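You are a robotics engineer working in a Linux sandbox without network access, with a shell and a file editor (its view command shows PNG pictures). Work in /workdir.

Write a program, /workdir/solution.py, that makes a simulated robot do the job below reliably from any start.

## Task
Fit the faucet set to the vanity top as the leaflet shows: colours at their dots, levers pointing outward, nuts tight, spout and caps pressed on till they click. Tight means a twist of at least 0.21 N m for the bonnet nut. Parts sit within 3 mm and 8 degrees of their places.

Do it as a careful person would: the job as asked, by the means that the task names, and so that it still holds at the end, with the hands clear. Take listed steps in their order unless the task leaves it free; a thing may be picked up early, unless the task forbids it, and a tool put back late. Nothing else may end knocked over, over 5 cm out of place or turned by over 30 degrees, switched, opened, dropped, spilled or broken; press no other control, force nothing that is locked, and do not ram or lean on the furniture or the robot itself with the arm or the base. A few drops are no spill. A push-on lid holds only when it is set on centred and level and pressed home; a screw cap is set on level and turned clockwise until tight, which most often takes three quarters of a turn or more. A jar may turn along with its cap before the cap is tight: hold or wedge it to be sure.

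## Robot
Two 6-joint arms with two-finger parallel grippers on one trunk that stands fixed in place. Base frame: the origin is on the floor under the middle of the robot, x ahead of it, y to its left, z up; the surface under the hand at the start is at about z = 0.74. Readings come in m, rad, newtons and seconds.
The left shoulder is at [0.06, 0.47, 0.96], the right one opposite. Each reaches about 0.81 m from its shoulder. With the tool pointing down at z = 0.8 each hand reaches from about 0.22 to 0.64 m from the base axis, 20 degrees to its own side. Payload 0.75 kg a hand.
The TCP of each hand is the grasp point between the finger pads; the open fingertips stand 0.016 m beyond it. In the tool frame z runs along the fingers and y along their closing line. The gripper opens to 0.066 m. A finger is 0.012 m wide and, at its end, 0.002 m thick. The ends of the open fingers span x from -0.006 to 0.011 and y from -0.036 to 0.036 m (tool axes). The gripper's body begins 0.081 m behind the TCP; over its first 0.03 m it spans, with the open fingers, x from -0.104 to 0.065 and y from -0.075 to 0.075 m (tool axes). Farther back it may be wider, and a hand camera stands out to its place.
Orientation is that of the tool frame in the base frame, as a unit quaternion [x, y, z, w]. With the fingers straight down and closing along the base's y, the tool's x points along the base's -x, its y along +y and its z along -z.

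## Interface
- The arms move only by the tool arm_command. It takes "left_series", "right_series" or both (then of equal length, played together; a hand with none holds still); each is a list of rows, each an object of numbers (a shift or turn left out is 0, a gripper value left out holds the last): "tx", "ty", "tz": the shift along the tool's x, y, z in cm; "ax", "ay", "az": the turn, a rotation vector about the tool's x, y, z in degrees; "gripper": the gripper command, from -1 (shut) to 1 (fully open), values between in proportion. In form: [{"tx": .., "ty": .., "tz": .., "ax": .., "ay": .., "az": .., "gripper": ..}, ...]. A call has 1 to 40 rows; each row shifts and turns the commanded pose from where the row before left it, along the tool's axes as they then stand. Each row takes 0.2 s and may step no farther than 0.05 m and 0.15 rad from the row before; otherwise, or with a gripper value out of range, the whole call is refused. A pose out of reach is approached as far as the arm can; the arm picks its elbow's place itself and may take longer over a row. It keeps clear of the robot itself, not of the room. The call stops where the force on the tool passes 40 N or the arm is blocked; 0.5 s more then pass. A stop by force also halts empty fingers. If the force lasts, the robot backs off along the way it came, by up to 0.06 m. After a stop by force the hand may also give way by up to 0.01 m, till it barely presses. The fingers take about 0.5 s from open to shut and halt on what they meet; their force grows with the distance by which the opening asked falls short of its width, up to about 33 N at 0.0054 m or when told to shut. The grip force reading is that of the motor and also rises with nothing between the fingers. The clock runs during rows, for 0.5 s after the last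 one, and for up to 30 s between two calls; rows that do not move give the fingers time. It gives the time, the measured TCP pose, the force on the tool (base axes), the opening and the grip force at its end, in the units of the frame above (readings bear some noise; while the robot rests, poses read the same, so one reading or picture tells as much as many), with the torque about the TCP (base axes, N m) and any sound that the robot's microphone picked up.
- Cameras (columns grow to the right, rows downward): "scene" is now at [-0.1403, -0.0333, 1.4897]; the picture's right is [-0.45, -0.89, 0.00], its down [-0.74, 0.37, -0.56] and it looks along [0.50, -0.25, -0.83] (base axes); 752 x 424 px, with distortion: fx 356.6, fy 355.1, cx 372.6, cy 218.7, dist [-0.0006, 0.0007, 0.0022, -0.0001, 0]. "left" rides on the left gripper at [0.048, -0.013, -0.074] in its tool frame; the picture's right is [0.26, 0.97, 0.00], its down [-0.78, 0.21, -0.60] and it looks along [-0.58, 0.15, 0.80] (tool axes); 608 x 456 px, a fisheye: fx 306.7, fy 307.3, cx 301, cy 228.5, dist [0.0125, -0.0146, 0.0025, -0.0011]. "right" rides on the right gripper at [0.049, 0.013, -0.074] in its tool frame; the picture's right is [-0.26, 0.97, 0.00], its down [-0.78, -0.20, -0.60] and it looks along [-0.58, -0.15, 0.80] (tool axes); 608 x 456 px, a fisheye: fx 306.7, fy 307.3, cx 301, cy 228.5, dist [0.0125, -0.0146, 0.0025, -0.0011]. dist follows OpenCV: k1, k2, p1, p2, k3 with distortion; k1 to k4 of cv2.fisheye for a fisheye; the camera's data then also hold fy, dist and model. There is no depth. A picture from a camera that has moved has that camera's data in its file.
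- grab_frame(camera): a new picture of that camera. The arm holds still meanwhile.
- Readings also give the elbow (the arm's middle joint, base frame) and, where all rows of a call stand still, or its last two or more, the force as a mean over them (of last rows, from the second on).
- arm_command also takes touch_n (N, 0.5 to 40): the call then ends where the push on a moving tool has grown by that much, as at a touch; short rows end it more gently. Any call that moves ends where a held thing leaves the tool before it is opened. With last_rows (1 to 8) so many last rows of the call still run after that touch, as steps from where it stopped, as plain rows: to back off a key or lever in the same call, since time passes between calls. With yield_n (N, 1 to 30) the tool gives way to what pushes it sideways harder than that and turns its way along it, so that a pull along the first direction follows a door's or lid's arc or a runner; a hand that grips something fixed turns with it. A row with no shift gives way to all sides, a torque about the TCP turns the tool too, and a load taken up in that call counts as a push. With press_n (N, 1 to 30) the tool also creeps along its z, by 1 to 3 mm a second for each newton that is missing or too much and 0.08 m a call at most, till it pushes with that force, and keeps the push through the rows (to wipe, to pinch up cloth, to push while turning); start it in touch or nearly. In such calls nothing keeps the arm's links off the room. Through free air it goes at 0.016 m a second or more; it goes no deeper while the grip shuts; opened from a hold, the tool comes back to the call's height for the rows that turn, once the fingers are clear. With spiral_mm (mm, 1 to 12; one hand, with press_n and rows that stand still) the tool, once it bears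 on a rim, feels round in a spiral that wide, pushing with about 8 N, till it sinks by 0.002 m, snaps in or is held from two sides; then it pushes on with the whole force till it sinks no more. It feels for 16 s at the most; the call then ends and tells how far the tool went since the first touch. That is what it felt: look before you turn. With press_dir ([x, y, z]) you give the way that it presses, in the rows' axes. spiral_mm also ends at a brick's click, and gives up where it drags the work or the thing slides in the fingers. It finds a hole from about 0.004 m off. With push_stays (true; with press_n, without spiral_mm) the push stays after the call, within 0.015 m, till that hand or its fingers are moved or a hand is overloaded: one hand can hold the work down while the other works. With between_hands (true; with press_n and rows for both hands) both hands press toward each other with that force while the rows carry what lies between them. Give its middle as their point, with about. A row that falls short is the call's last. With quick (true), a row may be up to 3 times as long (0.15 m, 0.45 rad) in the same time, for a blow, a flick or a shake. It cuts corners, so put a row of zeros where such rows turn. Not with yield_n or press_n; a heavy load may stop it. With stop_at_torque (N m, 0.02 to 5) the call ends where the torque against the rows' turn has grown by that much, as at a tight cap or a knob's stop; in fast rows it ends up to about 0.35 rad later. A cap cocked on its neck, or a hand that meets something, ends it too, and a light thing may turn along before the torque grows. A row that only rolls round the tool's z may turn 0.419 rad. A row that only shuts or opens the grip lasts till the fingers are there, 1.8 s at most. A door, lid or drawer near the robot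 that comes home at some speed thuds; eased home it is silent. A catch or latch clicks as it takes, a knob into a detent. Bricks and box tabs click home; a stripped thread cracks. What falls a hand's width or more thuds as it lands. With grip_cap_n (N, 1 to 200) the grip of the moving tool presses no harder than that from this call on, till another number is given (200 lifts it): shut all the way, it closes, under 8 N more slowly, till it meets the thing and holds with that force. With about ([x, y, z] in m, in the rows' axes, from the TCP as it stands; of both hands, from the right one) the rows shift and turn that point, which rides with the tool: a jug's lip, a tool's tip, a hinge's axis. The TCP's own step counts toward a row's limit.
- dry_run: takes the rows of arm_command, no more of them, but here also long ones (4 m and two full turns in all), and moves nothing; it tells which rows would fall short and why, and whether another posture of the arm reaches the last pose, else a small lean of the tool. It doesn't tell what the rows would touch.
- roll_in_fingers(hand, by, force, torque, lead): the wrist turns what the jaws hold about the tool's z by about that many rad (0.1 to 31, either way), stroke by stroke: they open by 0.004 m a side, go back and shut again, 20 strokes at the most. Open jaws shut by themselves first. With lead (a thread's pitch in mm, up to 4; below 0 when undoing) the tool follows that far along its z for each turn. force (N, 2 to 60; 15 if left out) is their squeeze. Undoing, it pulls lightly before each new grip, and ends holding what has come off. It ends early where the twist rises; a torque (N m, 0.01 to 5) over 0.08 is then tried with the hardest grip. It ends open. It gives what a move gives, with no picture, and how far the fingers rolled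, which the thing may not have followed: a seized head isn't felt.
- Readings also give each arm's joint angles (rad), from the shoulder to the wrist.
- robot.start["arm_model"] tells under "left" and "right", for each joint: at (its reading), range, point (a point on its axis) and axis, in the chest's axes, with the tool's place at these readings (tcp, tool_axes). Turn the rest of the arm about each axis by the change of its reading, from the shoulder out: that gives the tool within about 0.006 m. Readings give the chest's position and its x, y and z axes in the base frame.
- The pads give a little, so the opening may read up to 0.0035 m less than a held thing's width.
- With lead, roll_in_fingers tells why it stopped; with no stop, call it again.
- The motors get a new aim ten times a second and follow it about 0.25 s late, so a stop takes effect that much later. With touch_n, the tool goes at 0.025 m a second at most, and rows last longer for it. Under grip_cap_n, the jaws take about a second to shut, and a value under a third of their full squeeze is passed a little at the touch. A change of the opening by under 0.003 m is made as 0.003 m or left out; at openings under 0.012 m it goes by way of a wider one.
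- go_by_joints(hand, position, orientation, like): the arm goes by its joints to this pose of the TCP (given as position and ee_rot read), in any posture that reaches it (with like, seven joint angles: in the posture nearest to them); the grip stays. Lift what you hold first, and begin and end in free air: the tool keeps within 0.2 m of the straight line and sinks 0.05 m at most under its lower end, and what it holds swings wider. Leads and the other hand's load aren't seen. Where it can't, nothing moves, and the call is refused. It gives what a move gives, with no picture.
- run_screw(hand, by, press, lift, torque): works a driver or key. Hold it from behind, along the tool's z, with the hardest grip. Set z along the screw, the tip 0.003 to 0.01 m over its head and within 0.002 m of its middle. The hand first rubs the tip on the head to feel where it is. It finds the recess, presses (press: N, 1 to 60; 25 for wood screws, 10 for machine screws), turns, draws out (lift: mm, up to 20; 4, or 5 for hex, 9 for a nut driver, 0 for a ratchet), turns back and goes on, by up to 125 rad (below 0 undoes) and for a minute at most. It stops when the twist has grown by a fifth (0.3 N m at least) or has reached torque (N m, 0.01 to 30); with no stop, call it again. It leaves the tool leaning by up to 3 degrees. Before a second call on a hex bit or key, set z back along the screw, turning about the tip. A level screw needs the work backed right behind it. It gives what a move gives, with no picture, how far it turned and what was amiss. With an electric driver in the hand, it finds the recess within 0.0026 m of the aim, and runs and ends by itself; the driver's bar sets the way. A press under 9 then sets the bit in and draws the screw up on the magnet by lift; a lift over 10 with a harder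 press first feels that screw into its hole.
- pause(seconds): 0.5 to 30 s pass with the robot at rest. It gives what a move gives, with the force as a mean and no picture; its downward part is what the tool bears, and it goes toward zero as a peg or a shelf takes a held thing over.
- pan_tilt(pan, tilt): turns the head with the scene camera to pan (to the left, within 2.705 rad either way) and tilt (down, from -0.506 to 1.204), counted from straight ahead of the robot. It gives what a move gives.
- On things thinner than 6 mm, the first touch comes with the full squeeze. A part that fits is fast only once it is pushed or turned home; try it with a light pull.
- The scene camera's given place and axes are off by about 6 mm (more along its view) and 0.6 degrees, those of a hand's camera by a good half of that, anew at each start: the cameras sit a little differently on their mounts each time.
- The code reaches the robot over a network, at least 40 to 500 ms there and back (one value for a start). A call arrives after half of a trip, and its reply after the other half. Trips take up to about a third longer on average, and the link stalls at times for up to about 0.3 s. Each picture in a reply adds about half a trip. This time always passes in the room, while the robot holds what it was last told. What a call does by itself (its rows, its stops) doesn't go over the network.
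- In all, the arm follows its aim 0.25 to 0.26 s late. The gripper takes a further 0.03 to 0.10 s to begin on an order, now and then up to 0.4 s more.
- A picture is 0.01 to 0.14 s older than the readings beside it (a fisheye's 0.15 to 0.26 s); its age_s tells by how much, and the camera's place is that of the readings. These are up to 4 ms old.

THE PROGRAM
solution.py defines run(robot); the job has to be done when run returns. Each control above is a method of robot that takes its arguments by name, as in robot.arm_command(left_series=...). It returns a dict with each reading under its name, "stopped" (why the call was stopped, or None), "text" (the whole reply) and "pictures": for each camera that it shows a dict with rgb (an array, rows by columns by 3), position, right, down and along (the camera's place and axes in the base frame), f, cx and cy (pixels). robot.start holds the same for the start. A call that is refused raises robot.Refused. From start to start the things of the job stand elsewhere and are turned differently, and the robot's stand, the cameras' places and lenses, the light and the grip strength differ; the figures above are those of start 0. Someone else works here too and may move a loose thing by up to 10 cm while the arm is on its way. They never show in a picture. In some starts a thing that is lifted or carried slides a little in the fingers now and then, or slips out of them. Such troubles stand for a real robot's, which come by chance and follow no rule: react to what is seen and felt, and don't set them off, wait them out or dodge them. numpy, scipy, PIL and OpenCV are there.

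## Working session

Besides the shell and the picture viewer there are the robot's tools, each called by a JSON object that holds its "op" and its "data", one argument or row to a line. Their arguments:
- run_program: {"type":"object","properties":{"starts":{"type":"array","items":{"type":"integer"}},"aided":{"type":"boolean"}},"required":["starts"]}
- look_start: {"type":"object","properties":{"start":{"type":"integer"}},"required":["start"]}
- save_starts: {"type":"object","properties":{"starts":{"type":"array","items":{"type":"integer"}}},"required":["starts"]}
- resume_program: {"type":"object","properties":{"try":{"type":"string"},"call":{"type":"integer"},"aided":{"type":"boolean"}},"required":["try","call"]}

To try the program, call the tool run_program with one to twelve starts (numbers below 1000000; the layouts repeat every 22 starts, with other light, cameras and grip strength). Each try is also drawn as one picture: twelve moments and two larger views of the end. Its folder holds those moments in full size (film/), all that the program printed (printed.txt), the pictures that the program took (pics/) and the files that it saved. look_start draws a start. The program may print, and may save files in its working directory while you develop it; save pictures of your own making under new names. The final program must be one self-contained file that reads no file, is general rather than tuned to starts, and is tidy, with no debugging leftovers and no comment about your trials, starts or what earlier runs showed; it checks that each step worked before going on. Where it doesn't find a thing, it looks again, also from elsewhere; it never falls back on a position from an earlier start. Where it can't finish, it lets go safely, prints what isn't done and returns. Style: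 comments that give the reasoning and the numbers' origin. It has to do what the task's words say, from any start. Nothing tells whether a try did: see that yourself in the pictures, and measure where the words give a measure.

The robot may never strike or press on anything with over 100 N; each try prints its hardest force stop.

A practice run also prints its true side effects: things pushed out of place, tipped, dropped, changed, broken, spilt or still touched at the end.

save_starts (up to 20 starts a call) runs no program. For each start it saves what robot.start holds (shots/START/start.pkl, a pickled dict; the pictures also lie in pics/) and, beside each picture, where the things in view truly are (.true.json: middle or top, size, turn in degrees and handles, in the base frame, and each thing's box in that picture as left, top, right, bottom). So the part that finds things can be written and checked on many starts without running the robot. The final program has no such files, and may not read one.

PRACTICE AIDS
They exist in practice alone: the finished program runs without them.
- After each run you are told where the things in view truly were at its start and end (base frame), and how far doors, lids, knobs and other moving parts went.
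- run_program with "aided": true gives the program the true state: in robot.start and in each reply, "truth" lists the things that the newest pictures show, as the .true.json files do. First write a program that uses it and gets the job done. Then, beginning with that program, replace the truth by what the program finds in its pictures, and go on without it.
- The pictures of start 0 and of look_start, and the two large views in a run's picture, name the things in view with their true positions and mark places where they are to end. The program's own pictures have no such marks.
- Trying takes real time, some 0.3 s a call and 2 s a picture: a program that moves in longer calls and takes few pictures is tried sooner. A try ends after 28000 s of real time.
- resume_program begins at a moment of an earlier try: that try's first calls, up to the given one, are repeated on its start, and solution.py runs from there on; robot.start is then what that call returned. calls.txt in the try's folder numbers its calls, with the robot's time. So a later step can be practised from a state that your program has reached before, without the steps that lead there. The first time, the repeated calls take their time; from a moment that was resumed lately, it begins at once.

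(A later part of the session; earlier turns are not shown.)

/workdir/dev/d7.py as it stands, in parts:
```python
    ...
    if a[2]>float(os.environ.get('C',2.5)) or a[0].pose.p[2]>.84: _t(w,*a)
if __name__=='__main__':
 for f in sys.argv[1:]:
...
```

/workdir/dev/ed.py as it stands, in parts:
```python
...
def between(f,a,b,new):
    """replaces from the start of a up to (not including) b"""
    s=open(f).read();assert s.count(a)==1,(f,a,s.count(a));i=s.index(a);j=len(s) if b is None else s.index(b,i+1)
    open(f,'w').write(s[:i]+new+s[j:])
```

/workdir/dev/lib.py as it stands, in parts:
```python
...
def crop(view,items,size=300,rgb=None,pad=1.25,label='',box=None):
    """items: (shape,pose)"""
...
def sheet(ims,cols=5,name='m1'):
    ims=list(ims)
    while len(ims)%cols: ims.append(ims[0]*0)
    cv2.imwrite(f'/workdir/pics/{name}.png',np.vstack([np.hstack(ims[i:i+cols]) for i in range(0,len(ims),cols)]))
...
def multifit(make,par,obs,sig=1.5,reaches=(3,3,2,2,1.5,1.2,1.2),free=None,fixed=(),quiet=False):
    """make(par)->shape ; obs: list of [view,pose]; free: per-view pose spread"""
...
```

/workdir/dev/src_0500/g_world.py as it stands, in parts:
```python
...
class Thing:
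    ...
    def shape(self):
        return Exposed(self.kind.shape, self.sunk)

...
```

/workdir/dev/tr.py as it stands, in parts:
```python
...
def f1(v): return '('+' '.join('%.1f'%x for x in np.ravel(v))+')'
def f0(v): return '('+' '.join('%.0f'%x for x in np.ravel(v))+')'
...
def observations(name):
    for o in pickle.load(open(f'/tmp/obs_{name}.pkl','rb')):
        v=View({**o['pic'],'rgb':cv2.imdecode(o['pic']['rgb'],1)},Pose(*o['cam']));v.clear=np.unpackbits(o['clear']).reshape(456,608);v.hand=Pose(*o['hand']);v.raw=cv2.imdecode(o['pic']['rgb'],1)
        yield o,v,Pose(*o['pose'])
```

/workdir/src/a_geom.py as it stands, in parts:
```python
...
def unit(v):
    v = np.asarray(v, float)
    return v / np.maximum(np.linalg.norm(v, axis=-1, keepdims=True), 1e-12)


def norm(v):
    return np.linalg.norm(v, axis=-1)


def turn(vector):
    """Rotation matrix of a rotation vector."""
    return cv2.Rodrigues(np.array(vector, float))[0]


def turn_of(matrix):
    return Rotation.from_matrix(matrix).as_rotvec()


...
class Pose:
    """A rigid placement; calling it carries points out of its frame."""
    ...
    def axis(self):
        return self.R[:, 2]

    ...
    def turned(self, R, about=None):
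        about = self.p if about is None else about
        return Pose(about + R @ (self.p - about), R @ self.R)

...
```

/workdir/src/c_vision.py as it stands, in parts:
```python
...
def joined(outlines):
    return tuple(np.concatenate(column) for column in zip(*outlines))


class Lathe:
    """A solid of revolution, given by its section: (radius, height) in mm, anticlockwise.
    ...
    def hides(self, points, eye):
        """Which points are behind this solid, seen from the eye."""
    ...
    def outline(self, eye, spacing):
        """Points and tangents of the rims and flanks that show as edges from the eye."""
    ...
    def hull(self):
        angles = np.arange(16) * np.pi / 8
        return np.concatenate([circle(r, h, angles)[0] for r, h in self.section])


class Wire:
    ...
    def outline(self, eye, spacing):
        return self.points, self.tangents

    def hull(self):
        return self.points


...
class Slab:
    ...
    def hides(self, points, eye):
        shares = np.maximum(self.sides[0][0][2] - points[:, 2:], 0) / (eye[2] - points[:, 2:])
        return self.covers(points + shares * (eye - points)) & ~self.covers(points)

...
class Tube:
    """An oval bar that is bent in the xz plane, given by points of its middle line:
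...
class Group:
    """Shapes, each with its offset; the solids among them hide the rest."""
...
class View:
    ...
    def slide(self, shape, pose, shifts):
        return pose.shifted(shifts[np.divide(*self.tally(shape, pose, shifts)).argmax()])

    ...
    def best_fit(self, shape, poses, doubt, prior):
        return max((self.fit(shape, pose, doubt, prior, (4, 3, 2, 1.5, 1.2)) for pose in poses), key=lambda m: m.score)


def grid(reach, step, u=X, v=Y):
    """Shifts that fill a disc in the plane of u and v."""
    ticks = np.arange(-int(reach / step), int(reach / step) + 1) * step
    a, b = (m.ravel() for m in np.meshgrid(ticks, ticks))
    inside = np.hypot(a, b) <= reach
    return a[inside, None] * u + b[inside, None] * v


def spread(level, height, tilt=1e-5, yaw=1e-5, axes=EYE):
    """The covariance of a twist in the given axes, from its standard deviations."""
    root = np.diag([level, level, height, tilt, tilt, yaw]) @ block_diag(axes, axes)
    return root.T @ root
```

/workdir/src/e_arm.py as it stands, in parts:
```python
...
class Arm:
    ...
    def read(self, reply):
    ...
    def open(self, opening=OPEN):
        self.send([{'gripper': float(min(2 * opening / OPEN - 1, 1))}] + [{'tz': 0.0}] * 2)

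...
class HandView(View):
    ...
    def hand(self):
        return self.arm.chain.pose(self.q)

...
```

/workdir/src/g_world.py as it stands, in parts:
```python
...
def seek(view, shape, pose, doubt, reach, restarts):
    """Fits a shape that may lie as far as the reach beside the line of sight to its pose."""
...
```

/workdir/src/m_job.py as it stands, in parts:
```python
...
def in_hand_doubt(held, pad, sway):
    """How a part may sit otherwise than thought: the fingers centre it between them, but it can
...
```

```bash
cd /workdir && time python3 dev/n7.py spout 027 028 029 && cat > dev/s1.py <<'E'
exec(open('/workdir/dev/lib.py').read());exec(open('/workdir/dev/tr.py').read())
ims=[]
for o,v,pose in observations('spout'):
    if o['what']!='hand': continue
    held=v.hand.inv@pose
    m=v.best_fit(SPOUT.shape,[pose],in_hand_doubt(held,o['pad'],.4*DEG),pose)
    print(o['run'],o['n'],'%.2f/%.2f'%(m.score,m.seen),o['truth'] and (o['truth']['tilt'],o['truth']['yaw']))
    if (o['run'][-2:],o['n']) in (('26',1163),('19',1108),('35',1020),('14',1120),('21',973),('30',962)):
        ims.append(crop(v,[(SPOUT.shape,pose),(SPOUT.shape,m.pose)],420,rgb=v.raw,label=o['run'],box=(230,150,170)))
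sheet(ims,3)
E
python3 dev/s1.py; sed -n 108,140p src/c_vision.py
```

```text
43
027_start2 1142 0.69/0.79 None
027_start2 1173 0.64/0.79 None
027_start5 1259 0.55/0.76 (4, -90.0)
028_start11 992 0.78/0.74 (1, -89.0)
028_start12 858 0.71/0.74 (2, -90.0)
028_start14 1120 0.52/0.83 None
028_start17 978 0.69/0.74 (3, -90.0)
028_start19 1108 0.00/0.00 None
class Tube:
    """An oval bar that is bent in the xz plane, given by points of its middle line:
    (x, z, half its thickness, half its width) in mm."""

    def __init__(self, *knots):
        knots = np.array(knots, float) * MM
        way = np.r_[0, np.cumsum(norm(np.diff(knots[:, :2], axis=0)))]
        x, z, thick, wide = CubicSpline(way, knots)(np.arange(0, way[-1], 0.15 * MM)).T
        self.middle, self.radii = np.c_[x, 0 * x, z], np.c_[thick, wide, thick]

    def hides(self, points, eye):
        rays, middle = unit(points - eye), self.middle[::20] - eye
        along = rays @ middle.T
        inside = (self.radii[::20].min(1) - 0.5 * MM) ** 2 - (norm(middle) ** 2 - along ** 2)
        return ((inside > 0) & (along - np.sqrt(abs(inside)) < norm(points - eye)[:, None])).any(1)

    def outline(self, eye, spacing):
        across = unit(np.cross(np.gradient(self.middle, axis=0), eye - self.middle))
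        pieces = []
        for side in (1, -1):
            flank = self.middle + side * self.radii * unit(self.radii * across)
            # Where a bend is seen end-on, a short stretch of it makes a long stretch of outline.
            way = np.cumsum(norm(np.gradient(unit(flank - eye), axis=0))) * norm(eye)
            chosen = np.unique(way // (1.5 * spacing), return_index=True)[1]
            chosen = chosen[~self.hides(flank[chosen], eye)]
            pieces.append((flank[chosen], unit(np.cross(across, eye - flank))[chosen]))
        return joined(pieces)

    def hull(self):
        stations = np.linspace(0, len(self.middle) - 1, 10).astype(int)
        return np.concatenate([self.middle[stations] + way * self.radii[stations] for way in (*EYE, *-EYE)])


real	0m6.051s
user	0m5.453s
sys	0m0.664s
Traceback (most recent call last):
  File "/workdir/dev/s1.py", line 9, in <module>
    ims.append(crop(v,[(SPOUT.shape,pose),(SPOUT.shape,m.pose)],420,rgb=v.raw,label=o['run'],box=(230,150,170)))
               ~~~~^^^^^^^^^^^^^^^^^^^^^^^^^^^^^^^^^^^^^^^^^^^^^^^^^^^^^^^^^^^^^^^^^^^^^^^^^^^^^^^^^^^^^^^^^^^^
  File "<string>", line 8, in crop
ValueError: zero-size array to reduction operation minimum which has no identity
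```

View /workdir/pics/m1.png

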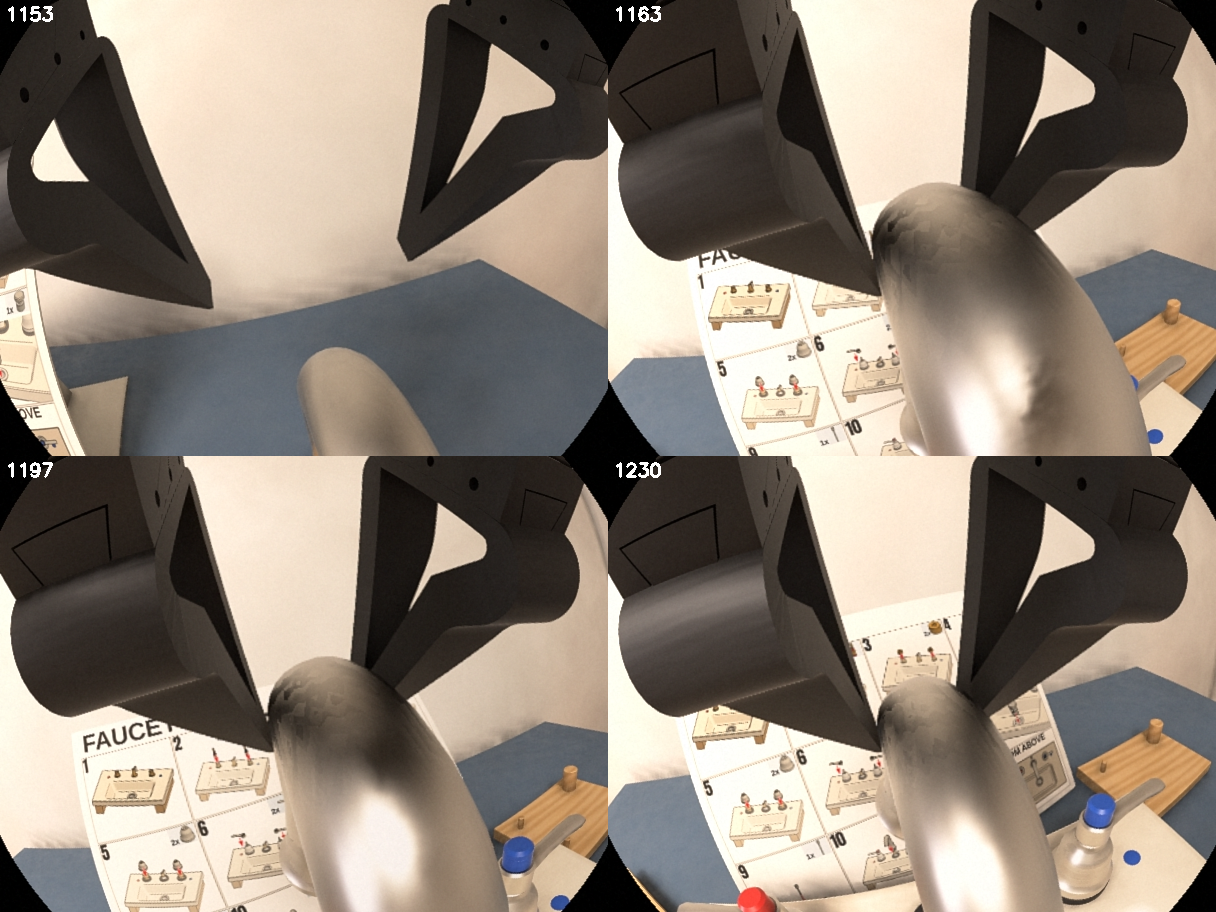

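```bash
cd /workdir && sed -n 13,68p src/c_vision.py; cat > dev/s2.py <<'E'
exec(open('/workdir/dev/lib.py').read());exec(open('/workdir/dev/tr.py').read())
L,T=[m[0] for m in SPOUT.shape.members]
for o,v,pose in observations('spout'):
    if o['what']!='hand': continue
    eye=pose.inv(v.pose.p);a=L.outline(eye,.001)[0];b=T.outline(eye,.001)[0]
    print(o['run'],o['n'],f0(eye*1000),len(a),(~T.hides(a,eye)).sum(),len(b),(~L.hides(b,eye)).sum())
E
python3 dev/s2.py
```

```text
class Lathe:
    """A solid of revolution, given by its section: (radius, height) in mm, anticlockwise.
    A point within a straight side stands for the edge of a painted band."""
    CELL = 0.2 * MM

    def __init__(self, *section):
        self.section = np.array(section, float) * MM
        self.radius, self.top = self.section.max(0)
        self.bottom = self.section[:, 1].min()
        self.sides = np.roll(self.section, -1, 0) - self.section
        self.normals = unit(self.sides[:, ::-1] * [1, -1])
        cells = np.round((self.section - [0, self.bottom]) / self.CELL).astype(np.int32) + [0, 2]
        solid = np.zeros(cells.max(0)[::-1] + 3, np.uint8)
        cv2.fillPoly(solid, [cells.astype(np.int32)], 1)
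        self.solid = cv2.erode(solid, np.ones((3, 3), np.uint8)).astype(bool)

    def hides(self, points, eye):
        """Which points are behind this solid, seen from the eye."""
        size = np.hypot(self.radius, (self.top - self.bottom) / 2) + MM
        hidden = norm(np.cross(Z * (self.top + self.bottom) / 2 - eye, unit(points - eye))) < size
        steps = np.r_[0.6:12:0.8, 12:130:1.8] * MM
        along = points[hidden, None] + unit(eye - points[hidden])[:, None] * steps[:, None]
        rows = np.clip((along[..., 2] - self.bottom) / self.CELL + 2.5, 0, len(self.solid) - 1)
        columns = np.minimum(norm(along[..., :2]) / self.CELL + 0.5, self.solid.shape[1] - 1)
        hidden[hidden] = self.solid[rows.astype(int), columns.astype(int)].any(1)
        return hidden

    def outline(self, eye, spacing):
        """Points and tangents of the rims and flanks that show as edges from the eye."""
        away, bearing = max(norm(eye[:2]), 1e-6), heading(eye)
        pieces = []
        for i, (r, h) in enumerate(self.section):
            before, after = self.normals[i - 1], self.normals[i]
            if r > 0:
                angles = np.linspace(0, 2 * np.pi, max(10, int(6.3 * r / spacing)), endpoint=False)
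                sight = np.c_[away * np.cos(angles) - r, np.full(len(angles), eye[2] - h)]
                front, back = sight @ before > 0, sight @ after > 0
                # A bend of under 40 degrees shows only where it is the silhouette.
                shown = front != back if np.cos(40 * DEG) < before @ after < 1 - 1e-9 else front | back
                pieces.append(circle(r, h, angles[shown] + bearing))
            if abs(after[0]) > 0.05 and r + self.sides[i, 0] / 2 > 0:
                grazing = (r - after[1] * (eye[2] - h) / after[0]) / away
                for angle in np.arccos(grazing) * np.array([1, -1]) if abs(grazing) < 1 else ():
                    plane = np.array([[np.cos(angle + bearing), np.sin(angle + bearing), 0], Z])
                    start, side = self.section[i] @ plane, self.sides[i] @ plane
                    count = round(norm(np.cross(side, unit(eye - start))) / spacing)
                    shares = (np.arange(count)[:, None] + 0.5) / max(count, 1)
                    pieces.append((start + shares * side, np.tile(unit(side), (count, 1))))
        points, tangents = joined(pieces)
        shown = ~self.hides(points, eye)
        return points[shown], tangents[shown]

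    def hull(self):
        angles = np.arange(16) * np.pi / 8
        return np.concatenate([circle(r, h, angles)[0] for r, h in self.section])

027_start2 1142 (70 -15 169) 289 126 196 196
027_start2 1173 (70 -14 169) 287 119 192 192
027_start5 1259 (63 -12 174) 271 99 198 198
028_start11 992 (59 -16 190) 263 115 291 291
028_start12 858 (65 -18 182) 275 131 297 297
028_start14 1120 (76 -13 156) 289 118 23 23
028_start17 978 (58 -15 190) 261 110 291 291
028_start19 1108 (79 -8 156) 297 0 0 0
028_start19 1133 (70 -8 162) 285 2 29 29
028_start21 973 (65 -13 177) 273 105 219 219
028_start21 1009 (65 -13 180) 275 106 242 242
029_start23 1220 (71 -15 167) 291 128 186 186
029_start25 953 (81 -12 158) 301 115 102 102
029_start26 1163 (92 -14 137) 322 147 30 30
029_start26 1197 (97 -13 139) 322 134 30 30
029_start26 1230 (90 -12 155) 313 121 153 153
029_start26 1261 (71 -12 179) 285 105 234 234
029_start28 887 (53 -16 185) 261 116 293 293
029_start29 1132 (64 -11 180) 275 94 224 224
029_start30 962 (52 -14 189) 257 103 293 293
029_start32 886 (65 -13 177) 273 103 216 216
029_start33 913 (58 -17 192) 263 117 288 288
029_start35 1020 (81 -10 156) 297 80 13 13
029_start38 907 (74 -19 172) 293 149 257 257
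```

```bash
cd /workdir && cat dev/ed.py && python3 - <<'E'
exec(open('dev/ed.py').read())
between('c_vision.py',"        across = unit(np.cross(np.gradient(self.middle","        return joined(pieces)\n\n    def hull(self):\n        stations",
'''        along = unit(np.gradient(self.middle, axis=0))
        across = np.cross(along, eye - self.middle)
        # The nearer the eye, the farther toward it the rays graze the bar.
        sine = np.minimum(norm(self.radii * unit(across)) / norm(across), 1)[:, None]
        pieces = []
        for side in (1, -1):
            normals = side * np.sqrt(1 - sine ** 2) * unit(across) + sine * unit(np.cross(across, along))
            flank = self.middle + self.radii * unit(self.radii * normals)
            # Where a bend is seen end-on, a short stretch of it makes a long stretch of outline.
            way = np.cumsum(norm(np.gradient(unit(flank - eye), axis=0))) * norm(eye)
            chosen = np.unique(way // (1.5 * spacing), return_index=True)[1]
            chosen = chosen[(sine[chosen, 0] < 1) & ~self.hides(flank[chosen], eye)]
            pieces.append((flank[chosen], unit(np.cross(normals, eye - flank))[chosen]))
''')
E
sed -n 122,145p src/c_vision.py; python3 dev/s1.py
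```

```text
def sub(f,*pairs):
    s=open(f).read()
    for a,b in zip(pairs[::2],pairs[1::2]):
        assert s.count(a)==1,(f,a,s.count(a));s=s.replace(a,b)
    open(f,'w').write(s)
def between(f,a,b,new):
    """replaces from the start of a up to (not including) b"""
    s=open(f).read();assert s.count(a)==1,(f,a,s.count(a));i=s.index(a);j=len(s) if b is None else s.index(b,i+1)
    open(f,'w').write(s[:i]+new+s[j:])
        return ((inside > 0) & (along - np.sqrt(abs(inside)) < norm(points - eye)[:, None])).any(1)

    def outline(self, eye, spacing):
        across = unit(np.cross(np.gradient(self.middle, axis=0), eye - self.middle))
        pieces = []
        for side in (1, -1):
            flank = self.middle + side * self.radii * unit(self.radii * across)
            # Where a bend is seen end-on, a short stretch of it makes a long stretch of outline.
            way = np.cumsum(norm(np.gradient(unit(flank - eye), axis=0))) * norm(eye)
            chosen = np.unique(way // (1.5 * spacing), return_index=True)[1]
            chosen = chosen[~self.hides(flank[chosen], eye)]
            pieces.append((flank[chosen], unit(np.cross(across, eye - flank))[chosen]))
        return joined(pieces)

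    def hull(self):
        stations = np.linspace(0, len(self.middle) - 1, 10).astype(int)
        return np.concatenate([self.middle[stations] + way * self.radii[stations] for way in (*EYE, *-EYE)])


class Group:
    """Shapes, each with its offset; the solids among them hide the rest."""

    def __init__(self, *members):
        self.members = [(shape, np.array(offset, float)) for shape, offset in members]
027_start2 1142 0.69/0.79 None
027_start2 1173 0.64/0.79 None
027_start5 1259 0.55/0.76 (4, -90.0)
028_start11 992 0.78/0.74 (1, -89.0)
028_start12 858 0.71/0.74 (2, -90.0)
028_start14 1120 0.52/0.83 None
028_start17 978 0.69/0.74 (3, -90.0)
028_start19 1108 0.00/0.00 NoneTraceback (most recent call last):
  File "<stdin>", line 2, in <module>
  File "<string>", line 8, in between
FileNotFoundError: [Errno 2] No such file or directory: 'c_vision.py'
Traceback (most recent call last):
  File "/workdir/dev/s1.py", line 9, in <module>
    ims.append(crop(v,[(SPOUT.shape,pose),(SPOUT.shape,m.pose)],420,rgb=v.raw,label=o['run'],box=(230,150,170)))
               ~~~~^^^^^^^^^^^^^^^^^^^^^^^^^^^^^^^^^^^^^^^^^^^^^^^^^^^^^^^^^^^^^^^^^^^^^^^^^^^^^^^^^^^^^^^^^^^^
  File "<string>", line 8, in crop
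ValueError: zero-size array to reduction operation minimum which has no identity
```

View /workdir/pics/m1.png

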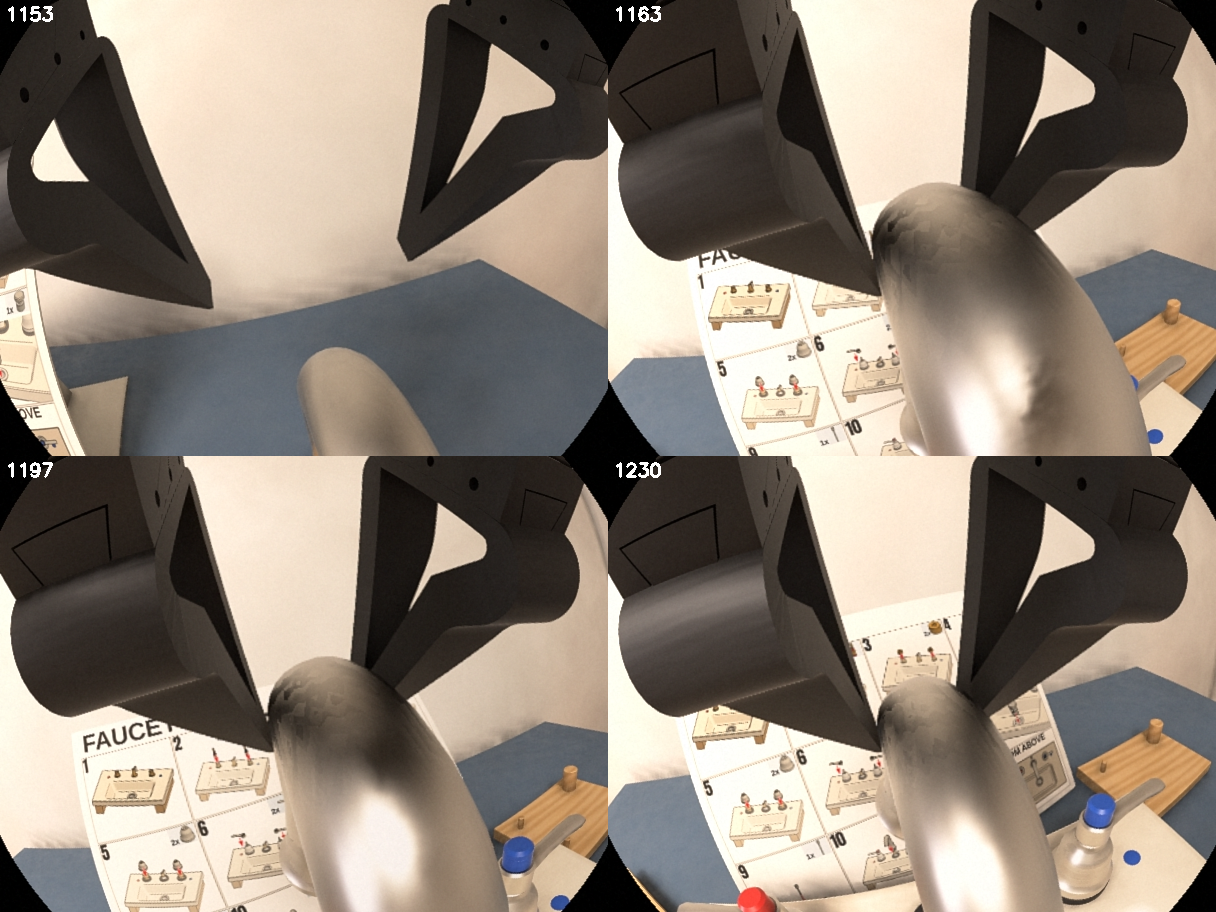

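```bash
cd /workdir && python3 - <<'E'
exec(open('dev/ed.py').read())
between('src/c_vision.py',"        across = unit(np.cross(np.gradient(self.middle","        return joined(pieces)\n\n    def hull(self):\n        stations",
'''        along = unit(np.gradient(self.middle, axis=0))
        across = np.cross(along, eye - self.middle)
        # The nearer the eye, the farther toward it the rays graze the bar.
        sine = np.minimum(norm(self.radii * unit(across)) / norm(across), 1)[:, None]
        pieces = []
        for side in (1, -1):
            normals = side * np.sqrt(1 - sine ** 2) * unit(across) + sine * unit(np.cross(across, along))
            flank = self.middle + self.radii * unit(self.radii * normals)
            # Where a bend is seen end-on, a short stretch of it makes a long stretch of outline.
            way = np.cumsum(norm(np.gradient(unit(flank - eye), axis=0))) * norm(eye)
            chosen = np.unique(way // (1.5 * spacing), return_index=True)[1]
            chosen = chosen[(sine[chosen, 0] < 1) & ~self.hides(flank[chosen], eye)]
            pieces.append((flank[chosen], unit(np.cross(normals, eye - flank))[chosen]))
''')
E
python3 dev/s1.py
```

```text
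027_start2 1142 0.57/0.65 None
027_start2 1173 0.62/0.64 None
027_start5 1259 0.34/0.58 (4, -90.0)
028_start11 992 0.78/0.69 (1, -89.0)
028_start12 858 0.71/0.70 (2, -90.0)
028_start14 1120 0.40/0.56 None
028_start17 978 0.71/0.68 (3, -90.0)
028_start19 1108 0.38/0.53 None
028_start19 1133 0.42/0.52 None
028_start21 973 0.33/0.61 (5, -90.0)
028_start21 1009 0.61/0.63 (5, -90.0)
029_start23 1220 0.72/0.66 (2, -90.0)
029_start25 953 0.65/0.61 (1, -90.0)
029_start26 1163 0.12/0.52 None
029_start26 1197 0.29/0.47 None
029_start26 1230 0.34/0.57 None
029_start26 1261 0.33/0.63 None
029_start28 887 0.83/0.66 (1, -89.0)
029_start29 1132 0.75/0.58 None
029_start30 962 0.85/0.59 None
029_start32 886 0.78/0.59 (1, -91.0)
029_start33 913 0.80/0.69 None
029_start35 1020 0.44/0.55 (2, -90.0)
029_start38 907 0.43/0.71 (3, -89.0)
```

```bash
cd /workdir && cat > dev/s3.py <<'E'
exec(open('/workdir/dev/lib.py').read());exec(open('/workdir/dev/tr.py').read())
def in_hand(view,shape,pose,pad,pivots=(0,6,-6,12,-12),log=None):
    held=view.hand.inv@pose
    fit=lambda p,s: view.best_fit(shape,[p],in_hand_doubt(held,pad,s),p)
    best=fit(pose,.4*DEG);bar=best.score+.1;L=[best]
    shifts=grid(20*MM,.7*MM,view.hand.R[:,0],view.hand.R[:,2]);shifts=shifts[(shifts[:,2]<6*MM)&(norm(shifts[:,:2])<5*MM)]
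    for pv in pivots:
        m=fit(view.slide(shape,view.hand@held.turned(turn(Y*pv*DEG),pad),shifts),3*DEG);L.append(m)
        if m.score>bar: best,bar=m,m.score+.03
    if log is not None: log+=L
    return best
P=dict(r0=25.1,h0=7.5,r1=21.7,r2=19.6,r3=17.1,r4=14.5,r5=13.8,x1=7.6,z2=122.6,z3=125.4,z4=116.5,x5=89.1,t1=13.4,t2=13,t3=12.5,t4=12.1,t5=11.7)
def make(p):
    return Group((Lathe((0,0),(p['r0'],0),(p['r0'],p['h0']),(p['r1'],11),(p['r2'],16),(p['r3'],35),(p['r4'],60),(p['r5'],83),(9,90),(4,93),(0,93.5)),ORIGIN),
      (Tube((0,83,p['r5'],p['r5']),(p['x1'],107.5,p['t1'],p['t1']),(27.5,p['z2'],p['t2'],p['t2']),(51.6,p['z3'],p['t3'],p['t3']),(74.3,p['z4'],p['t4'],p['t4']),(p['x5'],96.2,p['t5'],p['t5'])),ORIGIN))
def report(shape,show=()):
    obs=[];ims=[]
    for o,v,pose in observations('spout'):
        if o['what']=='hand':
            if o['run'][-2:]=='26' and o['n']>1163: continue
            L=[];m=in_hand(v,shape,pose,o['pad'],log=L);c=np.array([.008,0,.108]);rot=lambda m:(turn_of(m.pose.R@pose.R.T)@v.hand.R)[1]/DEG
            print(o['run'],o['n'],'%.2f'%m.score,f1((m.pose(c)-pose(c))@v.hand.R*1000),'tilt %.1f'%(np.arccos(m.pose.axis[2])/DEG),o['truth'] and o['truth']['tilt'],'|',*['%.2f@%.1f'%(l.score,rot(l)) for l in L])
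            if (o['run'][-2:],o['n']) in show: ims.append(crop(v,[(shape,m.pose)],420,rgb=v.raw,label=o['run'],box=(230,150,170)))
        else: m=seek(v,shape,pose,spread(.003,.002,.02,.05),.005,[Pose()])
        if m.score>.4: obs.append([v,m.pose])
    if ims: sheet(ims,3)
    return obs
if __name__=='__main__':
    obs=report(make(P))
    P=multifit(make,P,obs,free=np.r_[[.002]*3,[.03]*3])
    report(make(P),(('26',1163),('19',1108),('35',1020),('14',1120),('21',973),('30',962)))
E
time python3 dev/s3.py
```

```text
027_start2 1142 0.57 (-0.3 -0.1 0.9) tilt 1.6 None | 0.57@-0.3 0.66@-1.2 0.60@3.5 0.66@-3.6 0.60@10.6 0.56@-11.1
027_start2 1173 0.74 (1.5 -0.4 -1.0) tilt 2.1 None | 0.62@-1.0 0.49@1.0 0.60@5.0 0.74@-3.1 0.50@12.2 0.21@-12.4
027_start5 1259 0.71 (0.4 0.0 0.9) tilt 3.3 4 | 0.34@-0.4 0.71@-3.6 0.66@8.0 0.70@-4.1 0.58@12.0 0.59@-11.3
028_start11 992 0.78 (-0.0 0.0 -0.3) tilt 1.3 1 | 0.78@-0.6 0.78@-0.8 0.69@6.7 0.71@-2.9 0.66@10.0 0.60@-11.2
028_start12 858 0.71 (0.3 0.0 0.0) tilt 1.2 2 | 0.71@-0.9 0.75@-1.6 0.63@6.7 0.69@-3.3 0.60@10.3 0.55@-11.8
028_start14 1120 0.76 (1.3 -0.0 -1.4) tilt 4.6 None | 0.40@-1.0 0.72@-1.9 0.65@5.0 0.76@-4.4 0.66@11.7 0.41@-11.2
028_start17 978 0.85 (0.5 -0.0 0.0) tilt 2.6 3 | 0.71@-0.0 0.72@-1.0 0.76@7.0 0.85@-2.8 0.68@10.7 0.76@-7.4
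028_start19 1108 0.80 (-1.3 0.1 11.7) tilt 11.8 None | 0.38@-0.0 0.77@0.0 0.77@6.6 0.75@-3.9 0.80@11.8 0.39@-11.2
028_start19 1133 0.76 (5.1 0.3 3.3) tilt 1.5 None | 0.42@0.0 0.76@1.0 0.75@6.7 0.47@-4.5 0.75@12.4 0.42@-10.2
028_start21 973 0.79 (0.9 -0.0 1.1) tilt 4.6 5 | 0.33@-0.1 0.66@-1.8 0.69@9.0 0.79@-4.7 0.70@10.5 0.72@-7.7
028_start21 1009 0.79 (1.0 -0.4 -1.8) tilt 5.1 5 | 0.61@0.0 0.60@0.2 0.70@8.8 0.79@-5.6 0.69@11.3 0.69@-8.9
029_start23 1220 0.72 (-1.1 -0.0 -0.3) tilt 1.7 2 | 0.72@-0.0 0.80@-0.9 0.69@7.3 0.71@-3.1 0.67@10.4 0.23@-10.9
029_start25 953 0.65 (-0.6 -0.1 0.5) tilt 0.7 1 | 0.65@-0.8 0.72@-1.8 0.55@7.2 0.56@-5.5 0.60@11.4 0.39@-11.8
029_start26 1163 0.59 (3.3 0.4 -0.2) tilt 15.1 None | 0.12@-0.1 0.52@-2.1 0.28@3.8 0.51@-5.9 0.19@10.8 0.59@-12.3
029_start28 887 0.83 (-0.4 -0.1 0.1) tilt 1.5 1 | 0.83@-0.3 0.82@-0.4 0.67@5.3 0.69@-6.2 0.60@10.5 0.65@-11.0
029_start29 1132 0.75 (-0.3 0.1 0.2) tilt 2.0 None | 0.75@-0.6 0.74@-0.8 0.68@7.4 0.68@-3.2 0.56@10.6 0.59@-10.9
029_start30 962 0.85 (-0.2 0.0 -1.0) tilt 1.1 None | 0.85@-0.2 0.85@-0.2 0.75@5.1 0.74@-3.5 0.62@11.6 0.66@-10.1
029_start32 886 0.78 (0.5 0.0 -0.2) tilt 1.3 1 | 0.78@-0.3 0.78@-0.3 0.67@7.5 0.71@-2.3 0.67@10.5 0.33@-12.0
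029_start33 913 0.80 (0.0 -0.0 -0.2) tilt 0.7 None | 0.80@-0.2 0.80@-0.2 0.68@6.4 0.65@-4.2 0.63@10.3 0.61@-10.5
029_start35 1020 0.74 (-1.6 -0.1 10.8) tilt 12.9 2 | 0.44@-0.6 0.69@-1.3 0.63@4.8 0.64@-5.1 0.74@12.7 0.57@-11.7
029_start38 907 0.65 (-0.6 -0.1 1.8) tilt 1.4 3 | 0.43@-0.9 0.65@-1.0 0.54@5.6 0.68@-4.3 0.60@12.1 0.53@-9.6
40 views, mad 0.19 r0=25.61(0.14) h0=6.87(0.51) r1=21.70(1.50) r2=19.64(0.16) r3=17.40(0.10) r4=14.62(0.11) r5=14.16(0.08) x1=8.09(0.19) z2=122.09(0.15) z3=125.22(0.15) z4=116.50(0.26) x5=88.32(0.69) t1=13.53(0.05) t2=13.01(0.04) t3=12.57(0.05) t4=12.14(0.07) t5=12.31(0.35)
027_start2 1142 0.64 (-0.1 -0.2 1.0) tilt 1.9 None | 0.64@-0.6 0.68@-1.0 0.58@3.2 0.66@-3.1 0.59@10.8 0.56@-11.3
027_start2 1173 0.66 (-0.1 -0.5 0.5) tilt 0.7 None | 0.66@-1.2 0.50@0.8 0.38@5.6 0.68@-4.0 0.52@12.2 0.21@-11.9
027_start5 1259 0.73 (0.2 -0.2 0.7) tilt 3.5 4 | 0.34@-0.2 0.69@-3.0 0.65@7.8 0.73@-3.7 0.53@12.0 0.59@-9.5
028_start11 992 0.77 (-0.4 -0.1 -0.2) tilt 1.4 1 | 0.77@-0.5 0.77@-0.7 0.69@6.8 0.69@-3.2 0.65@10.1 0.63@-11.4
028_start12 858 0.71 (-0.1 -0.1 0.0) tilt 1.3 2 | 0.71@-0.9 0.76@-1.5 0.63@6.7 0.75@-2.5 0.56@11.4 0.57@-12.0
028_start14 1120 0.75 (-0.0 -0.0 0.6) tilt 2.2 None | 0.46@-0.9 0.75@-1.8 0.67@4.8 0.75@-4.2 0.69@10.4 0.61@-10.0
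028_start17 978 0.85 (0.1 -0.2 0.0) tilt 2.6 3 | 0.70@0.0 0.75@-1.4 0.74@7.0 0.85@-2.7 0.66@10.7 0.74@-8.2
028_start19 1108 0.80 (-1.9 0.0 11.6) tilt 11.6 None | 0.39@-0.0 0.76@-0.0 0.76@6.1 0.73@-4.6 0.80@11.6 0.44@-12.2
028_start19 1133 0.77 (4.5 0.2 3.1) tilt 1.1 None | 0.44@-0.0 0.77@0.7 0.78@6.7 0.57@-4.8 0.76@12.7 0.49@-12.1
028_start21 973 0.82 (0.3 -0.1 1.2) tilt 4.4 5 | 0.34@-0.4 0.64@-1.7 0.70@9.3 0.82@-4.5 0.71@10.5 0.72@-7.8
028_start21 1009 0.82 (0.6 -0.5 -1.7) tilt 5.0 5 | 0.61@0.0 0.61@0.2 0.69@8.8 0.82@-5.5 0.63@13.3 0.68@-9.4
029_start23 1220 0.73 (-1.8 -0.1 -0.2) tilt 1.8 2 | 0.73@0.0 0.78@-0.6 0.67@7.5 0.71@-2.9 0.63@11.9 0.28@-9.5
029_start25 953 0.66 (-0.7 -0.1 0.7) tilt 0.9 1 | 0.66@-0.7 0.72@-1.6 0.55@7.3 0.57@-5.8 0.64@11.2 0.40@-12.4
029_start26 1163 0.62 (1.9 0.5 5.3) tilt 8.4 None | 0.15@0.0 0.45@2.0 0.30@4.0 0.62@-5.5 0.17@12.9 0.58@-11.8
029_start28 887 0.84 (-0.8 -0.3 0.1) tilt 1.7 1 | 0.84@-0.2 0.83@-0.2 0.67@5.4 0.70@-6.3 0.59@10.8 0.68@-10.2
029_start29 1132 0.75 (-0.8 -0.1 0.3) tilt 2.2 None | 0.75@-0.5 0.76@-0.6 0.68@7.6 0.64@-3.7 0.55@11.6 0.61@-10.3
029_start30 962 0.85 (-0.6 -0.1 -1.0) tilt 1.3 None | 0.85@-0.1 0.85@-0.2 0.75@5.0 0.73@-4.6 0.62@11.4 0.68@-9.9
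029_start32 886 0.77 (-0.1 -0.1 -0.1) tilt 1.5 1 | 0.77@-0.1 0.77@-0.1 0.66@7.5 0.71@-2.1 0.66@10.7 0.35@-11.5
029_start33 913 0.78 (-0.4 -0.2 -0.2) tilt 0.9 None | 0.78@-0.1 0.78@-0.1 0.69@5.9 0.67@-4.1 0.61@11.1 0.16@-10.9
029_start35 1020 0.70 (-0.4 -0.1 -0.2) tilt 2.0 2 | 0.44@-0.4 0.70@-1.2 0.60@5.4 0.62@-5.5 0.68@11.1 0.56@-11.4
029_start38 907 0.65 (-1.0 -0.2 1.8) tilt 1.6 3 | 0.38@-0.2 0.65@-1.1 0.55@5.0 0.68@-3.9 0.63@12.2 0.30@-11.1
real	0m52.336s
user	0m52.299s
sys	0m0.648s
```

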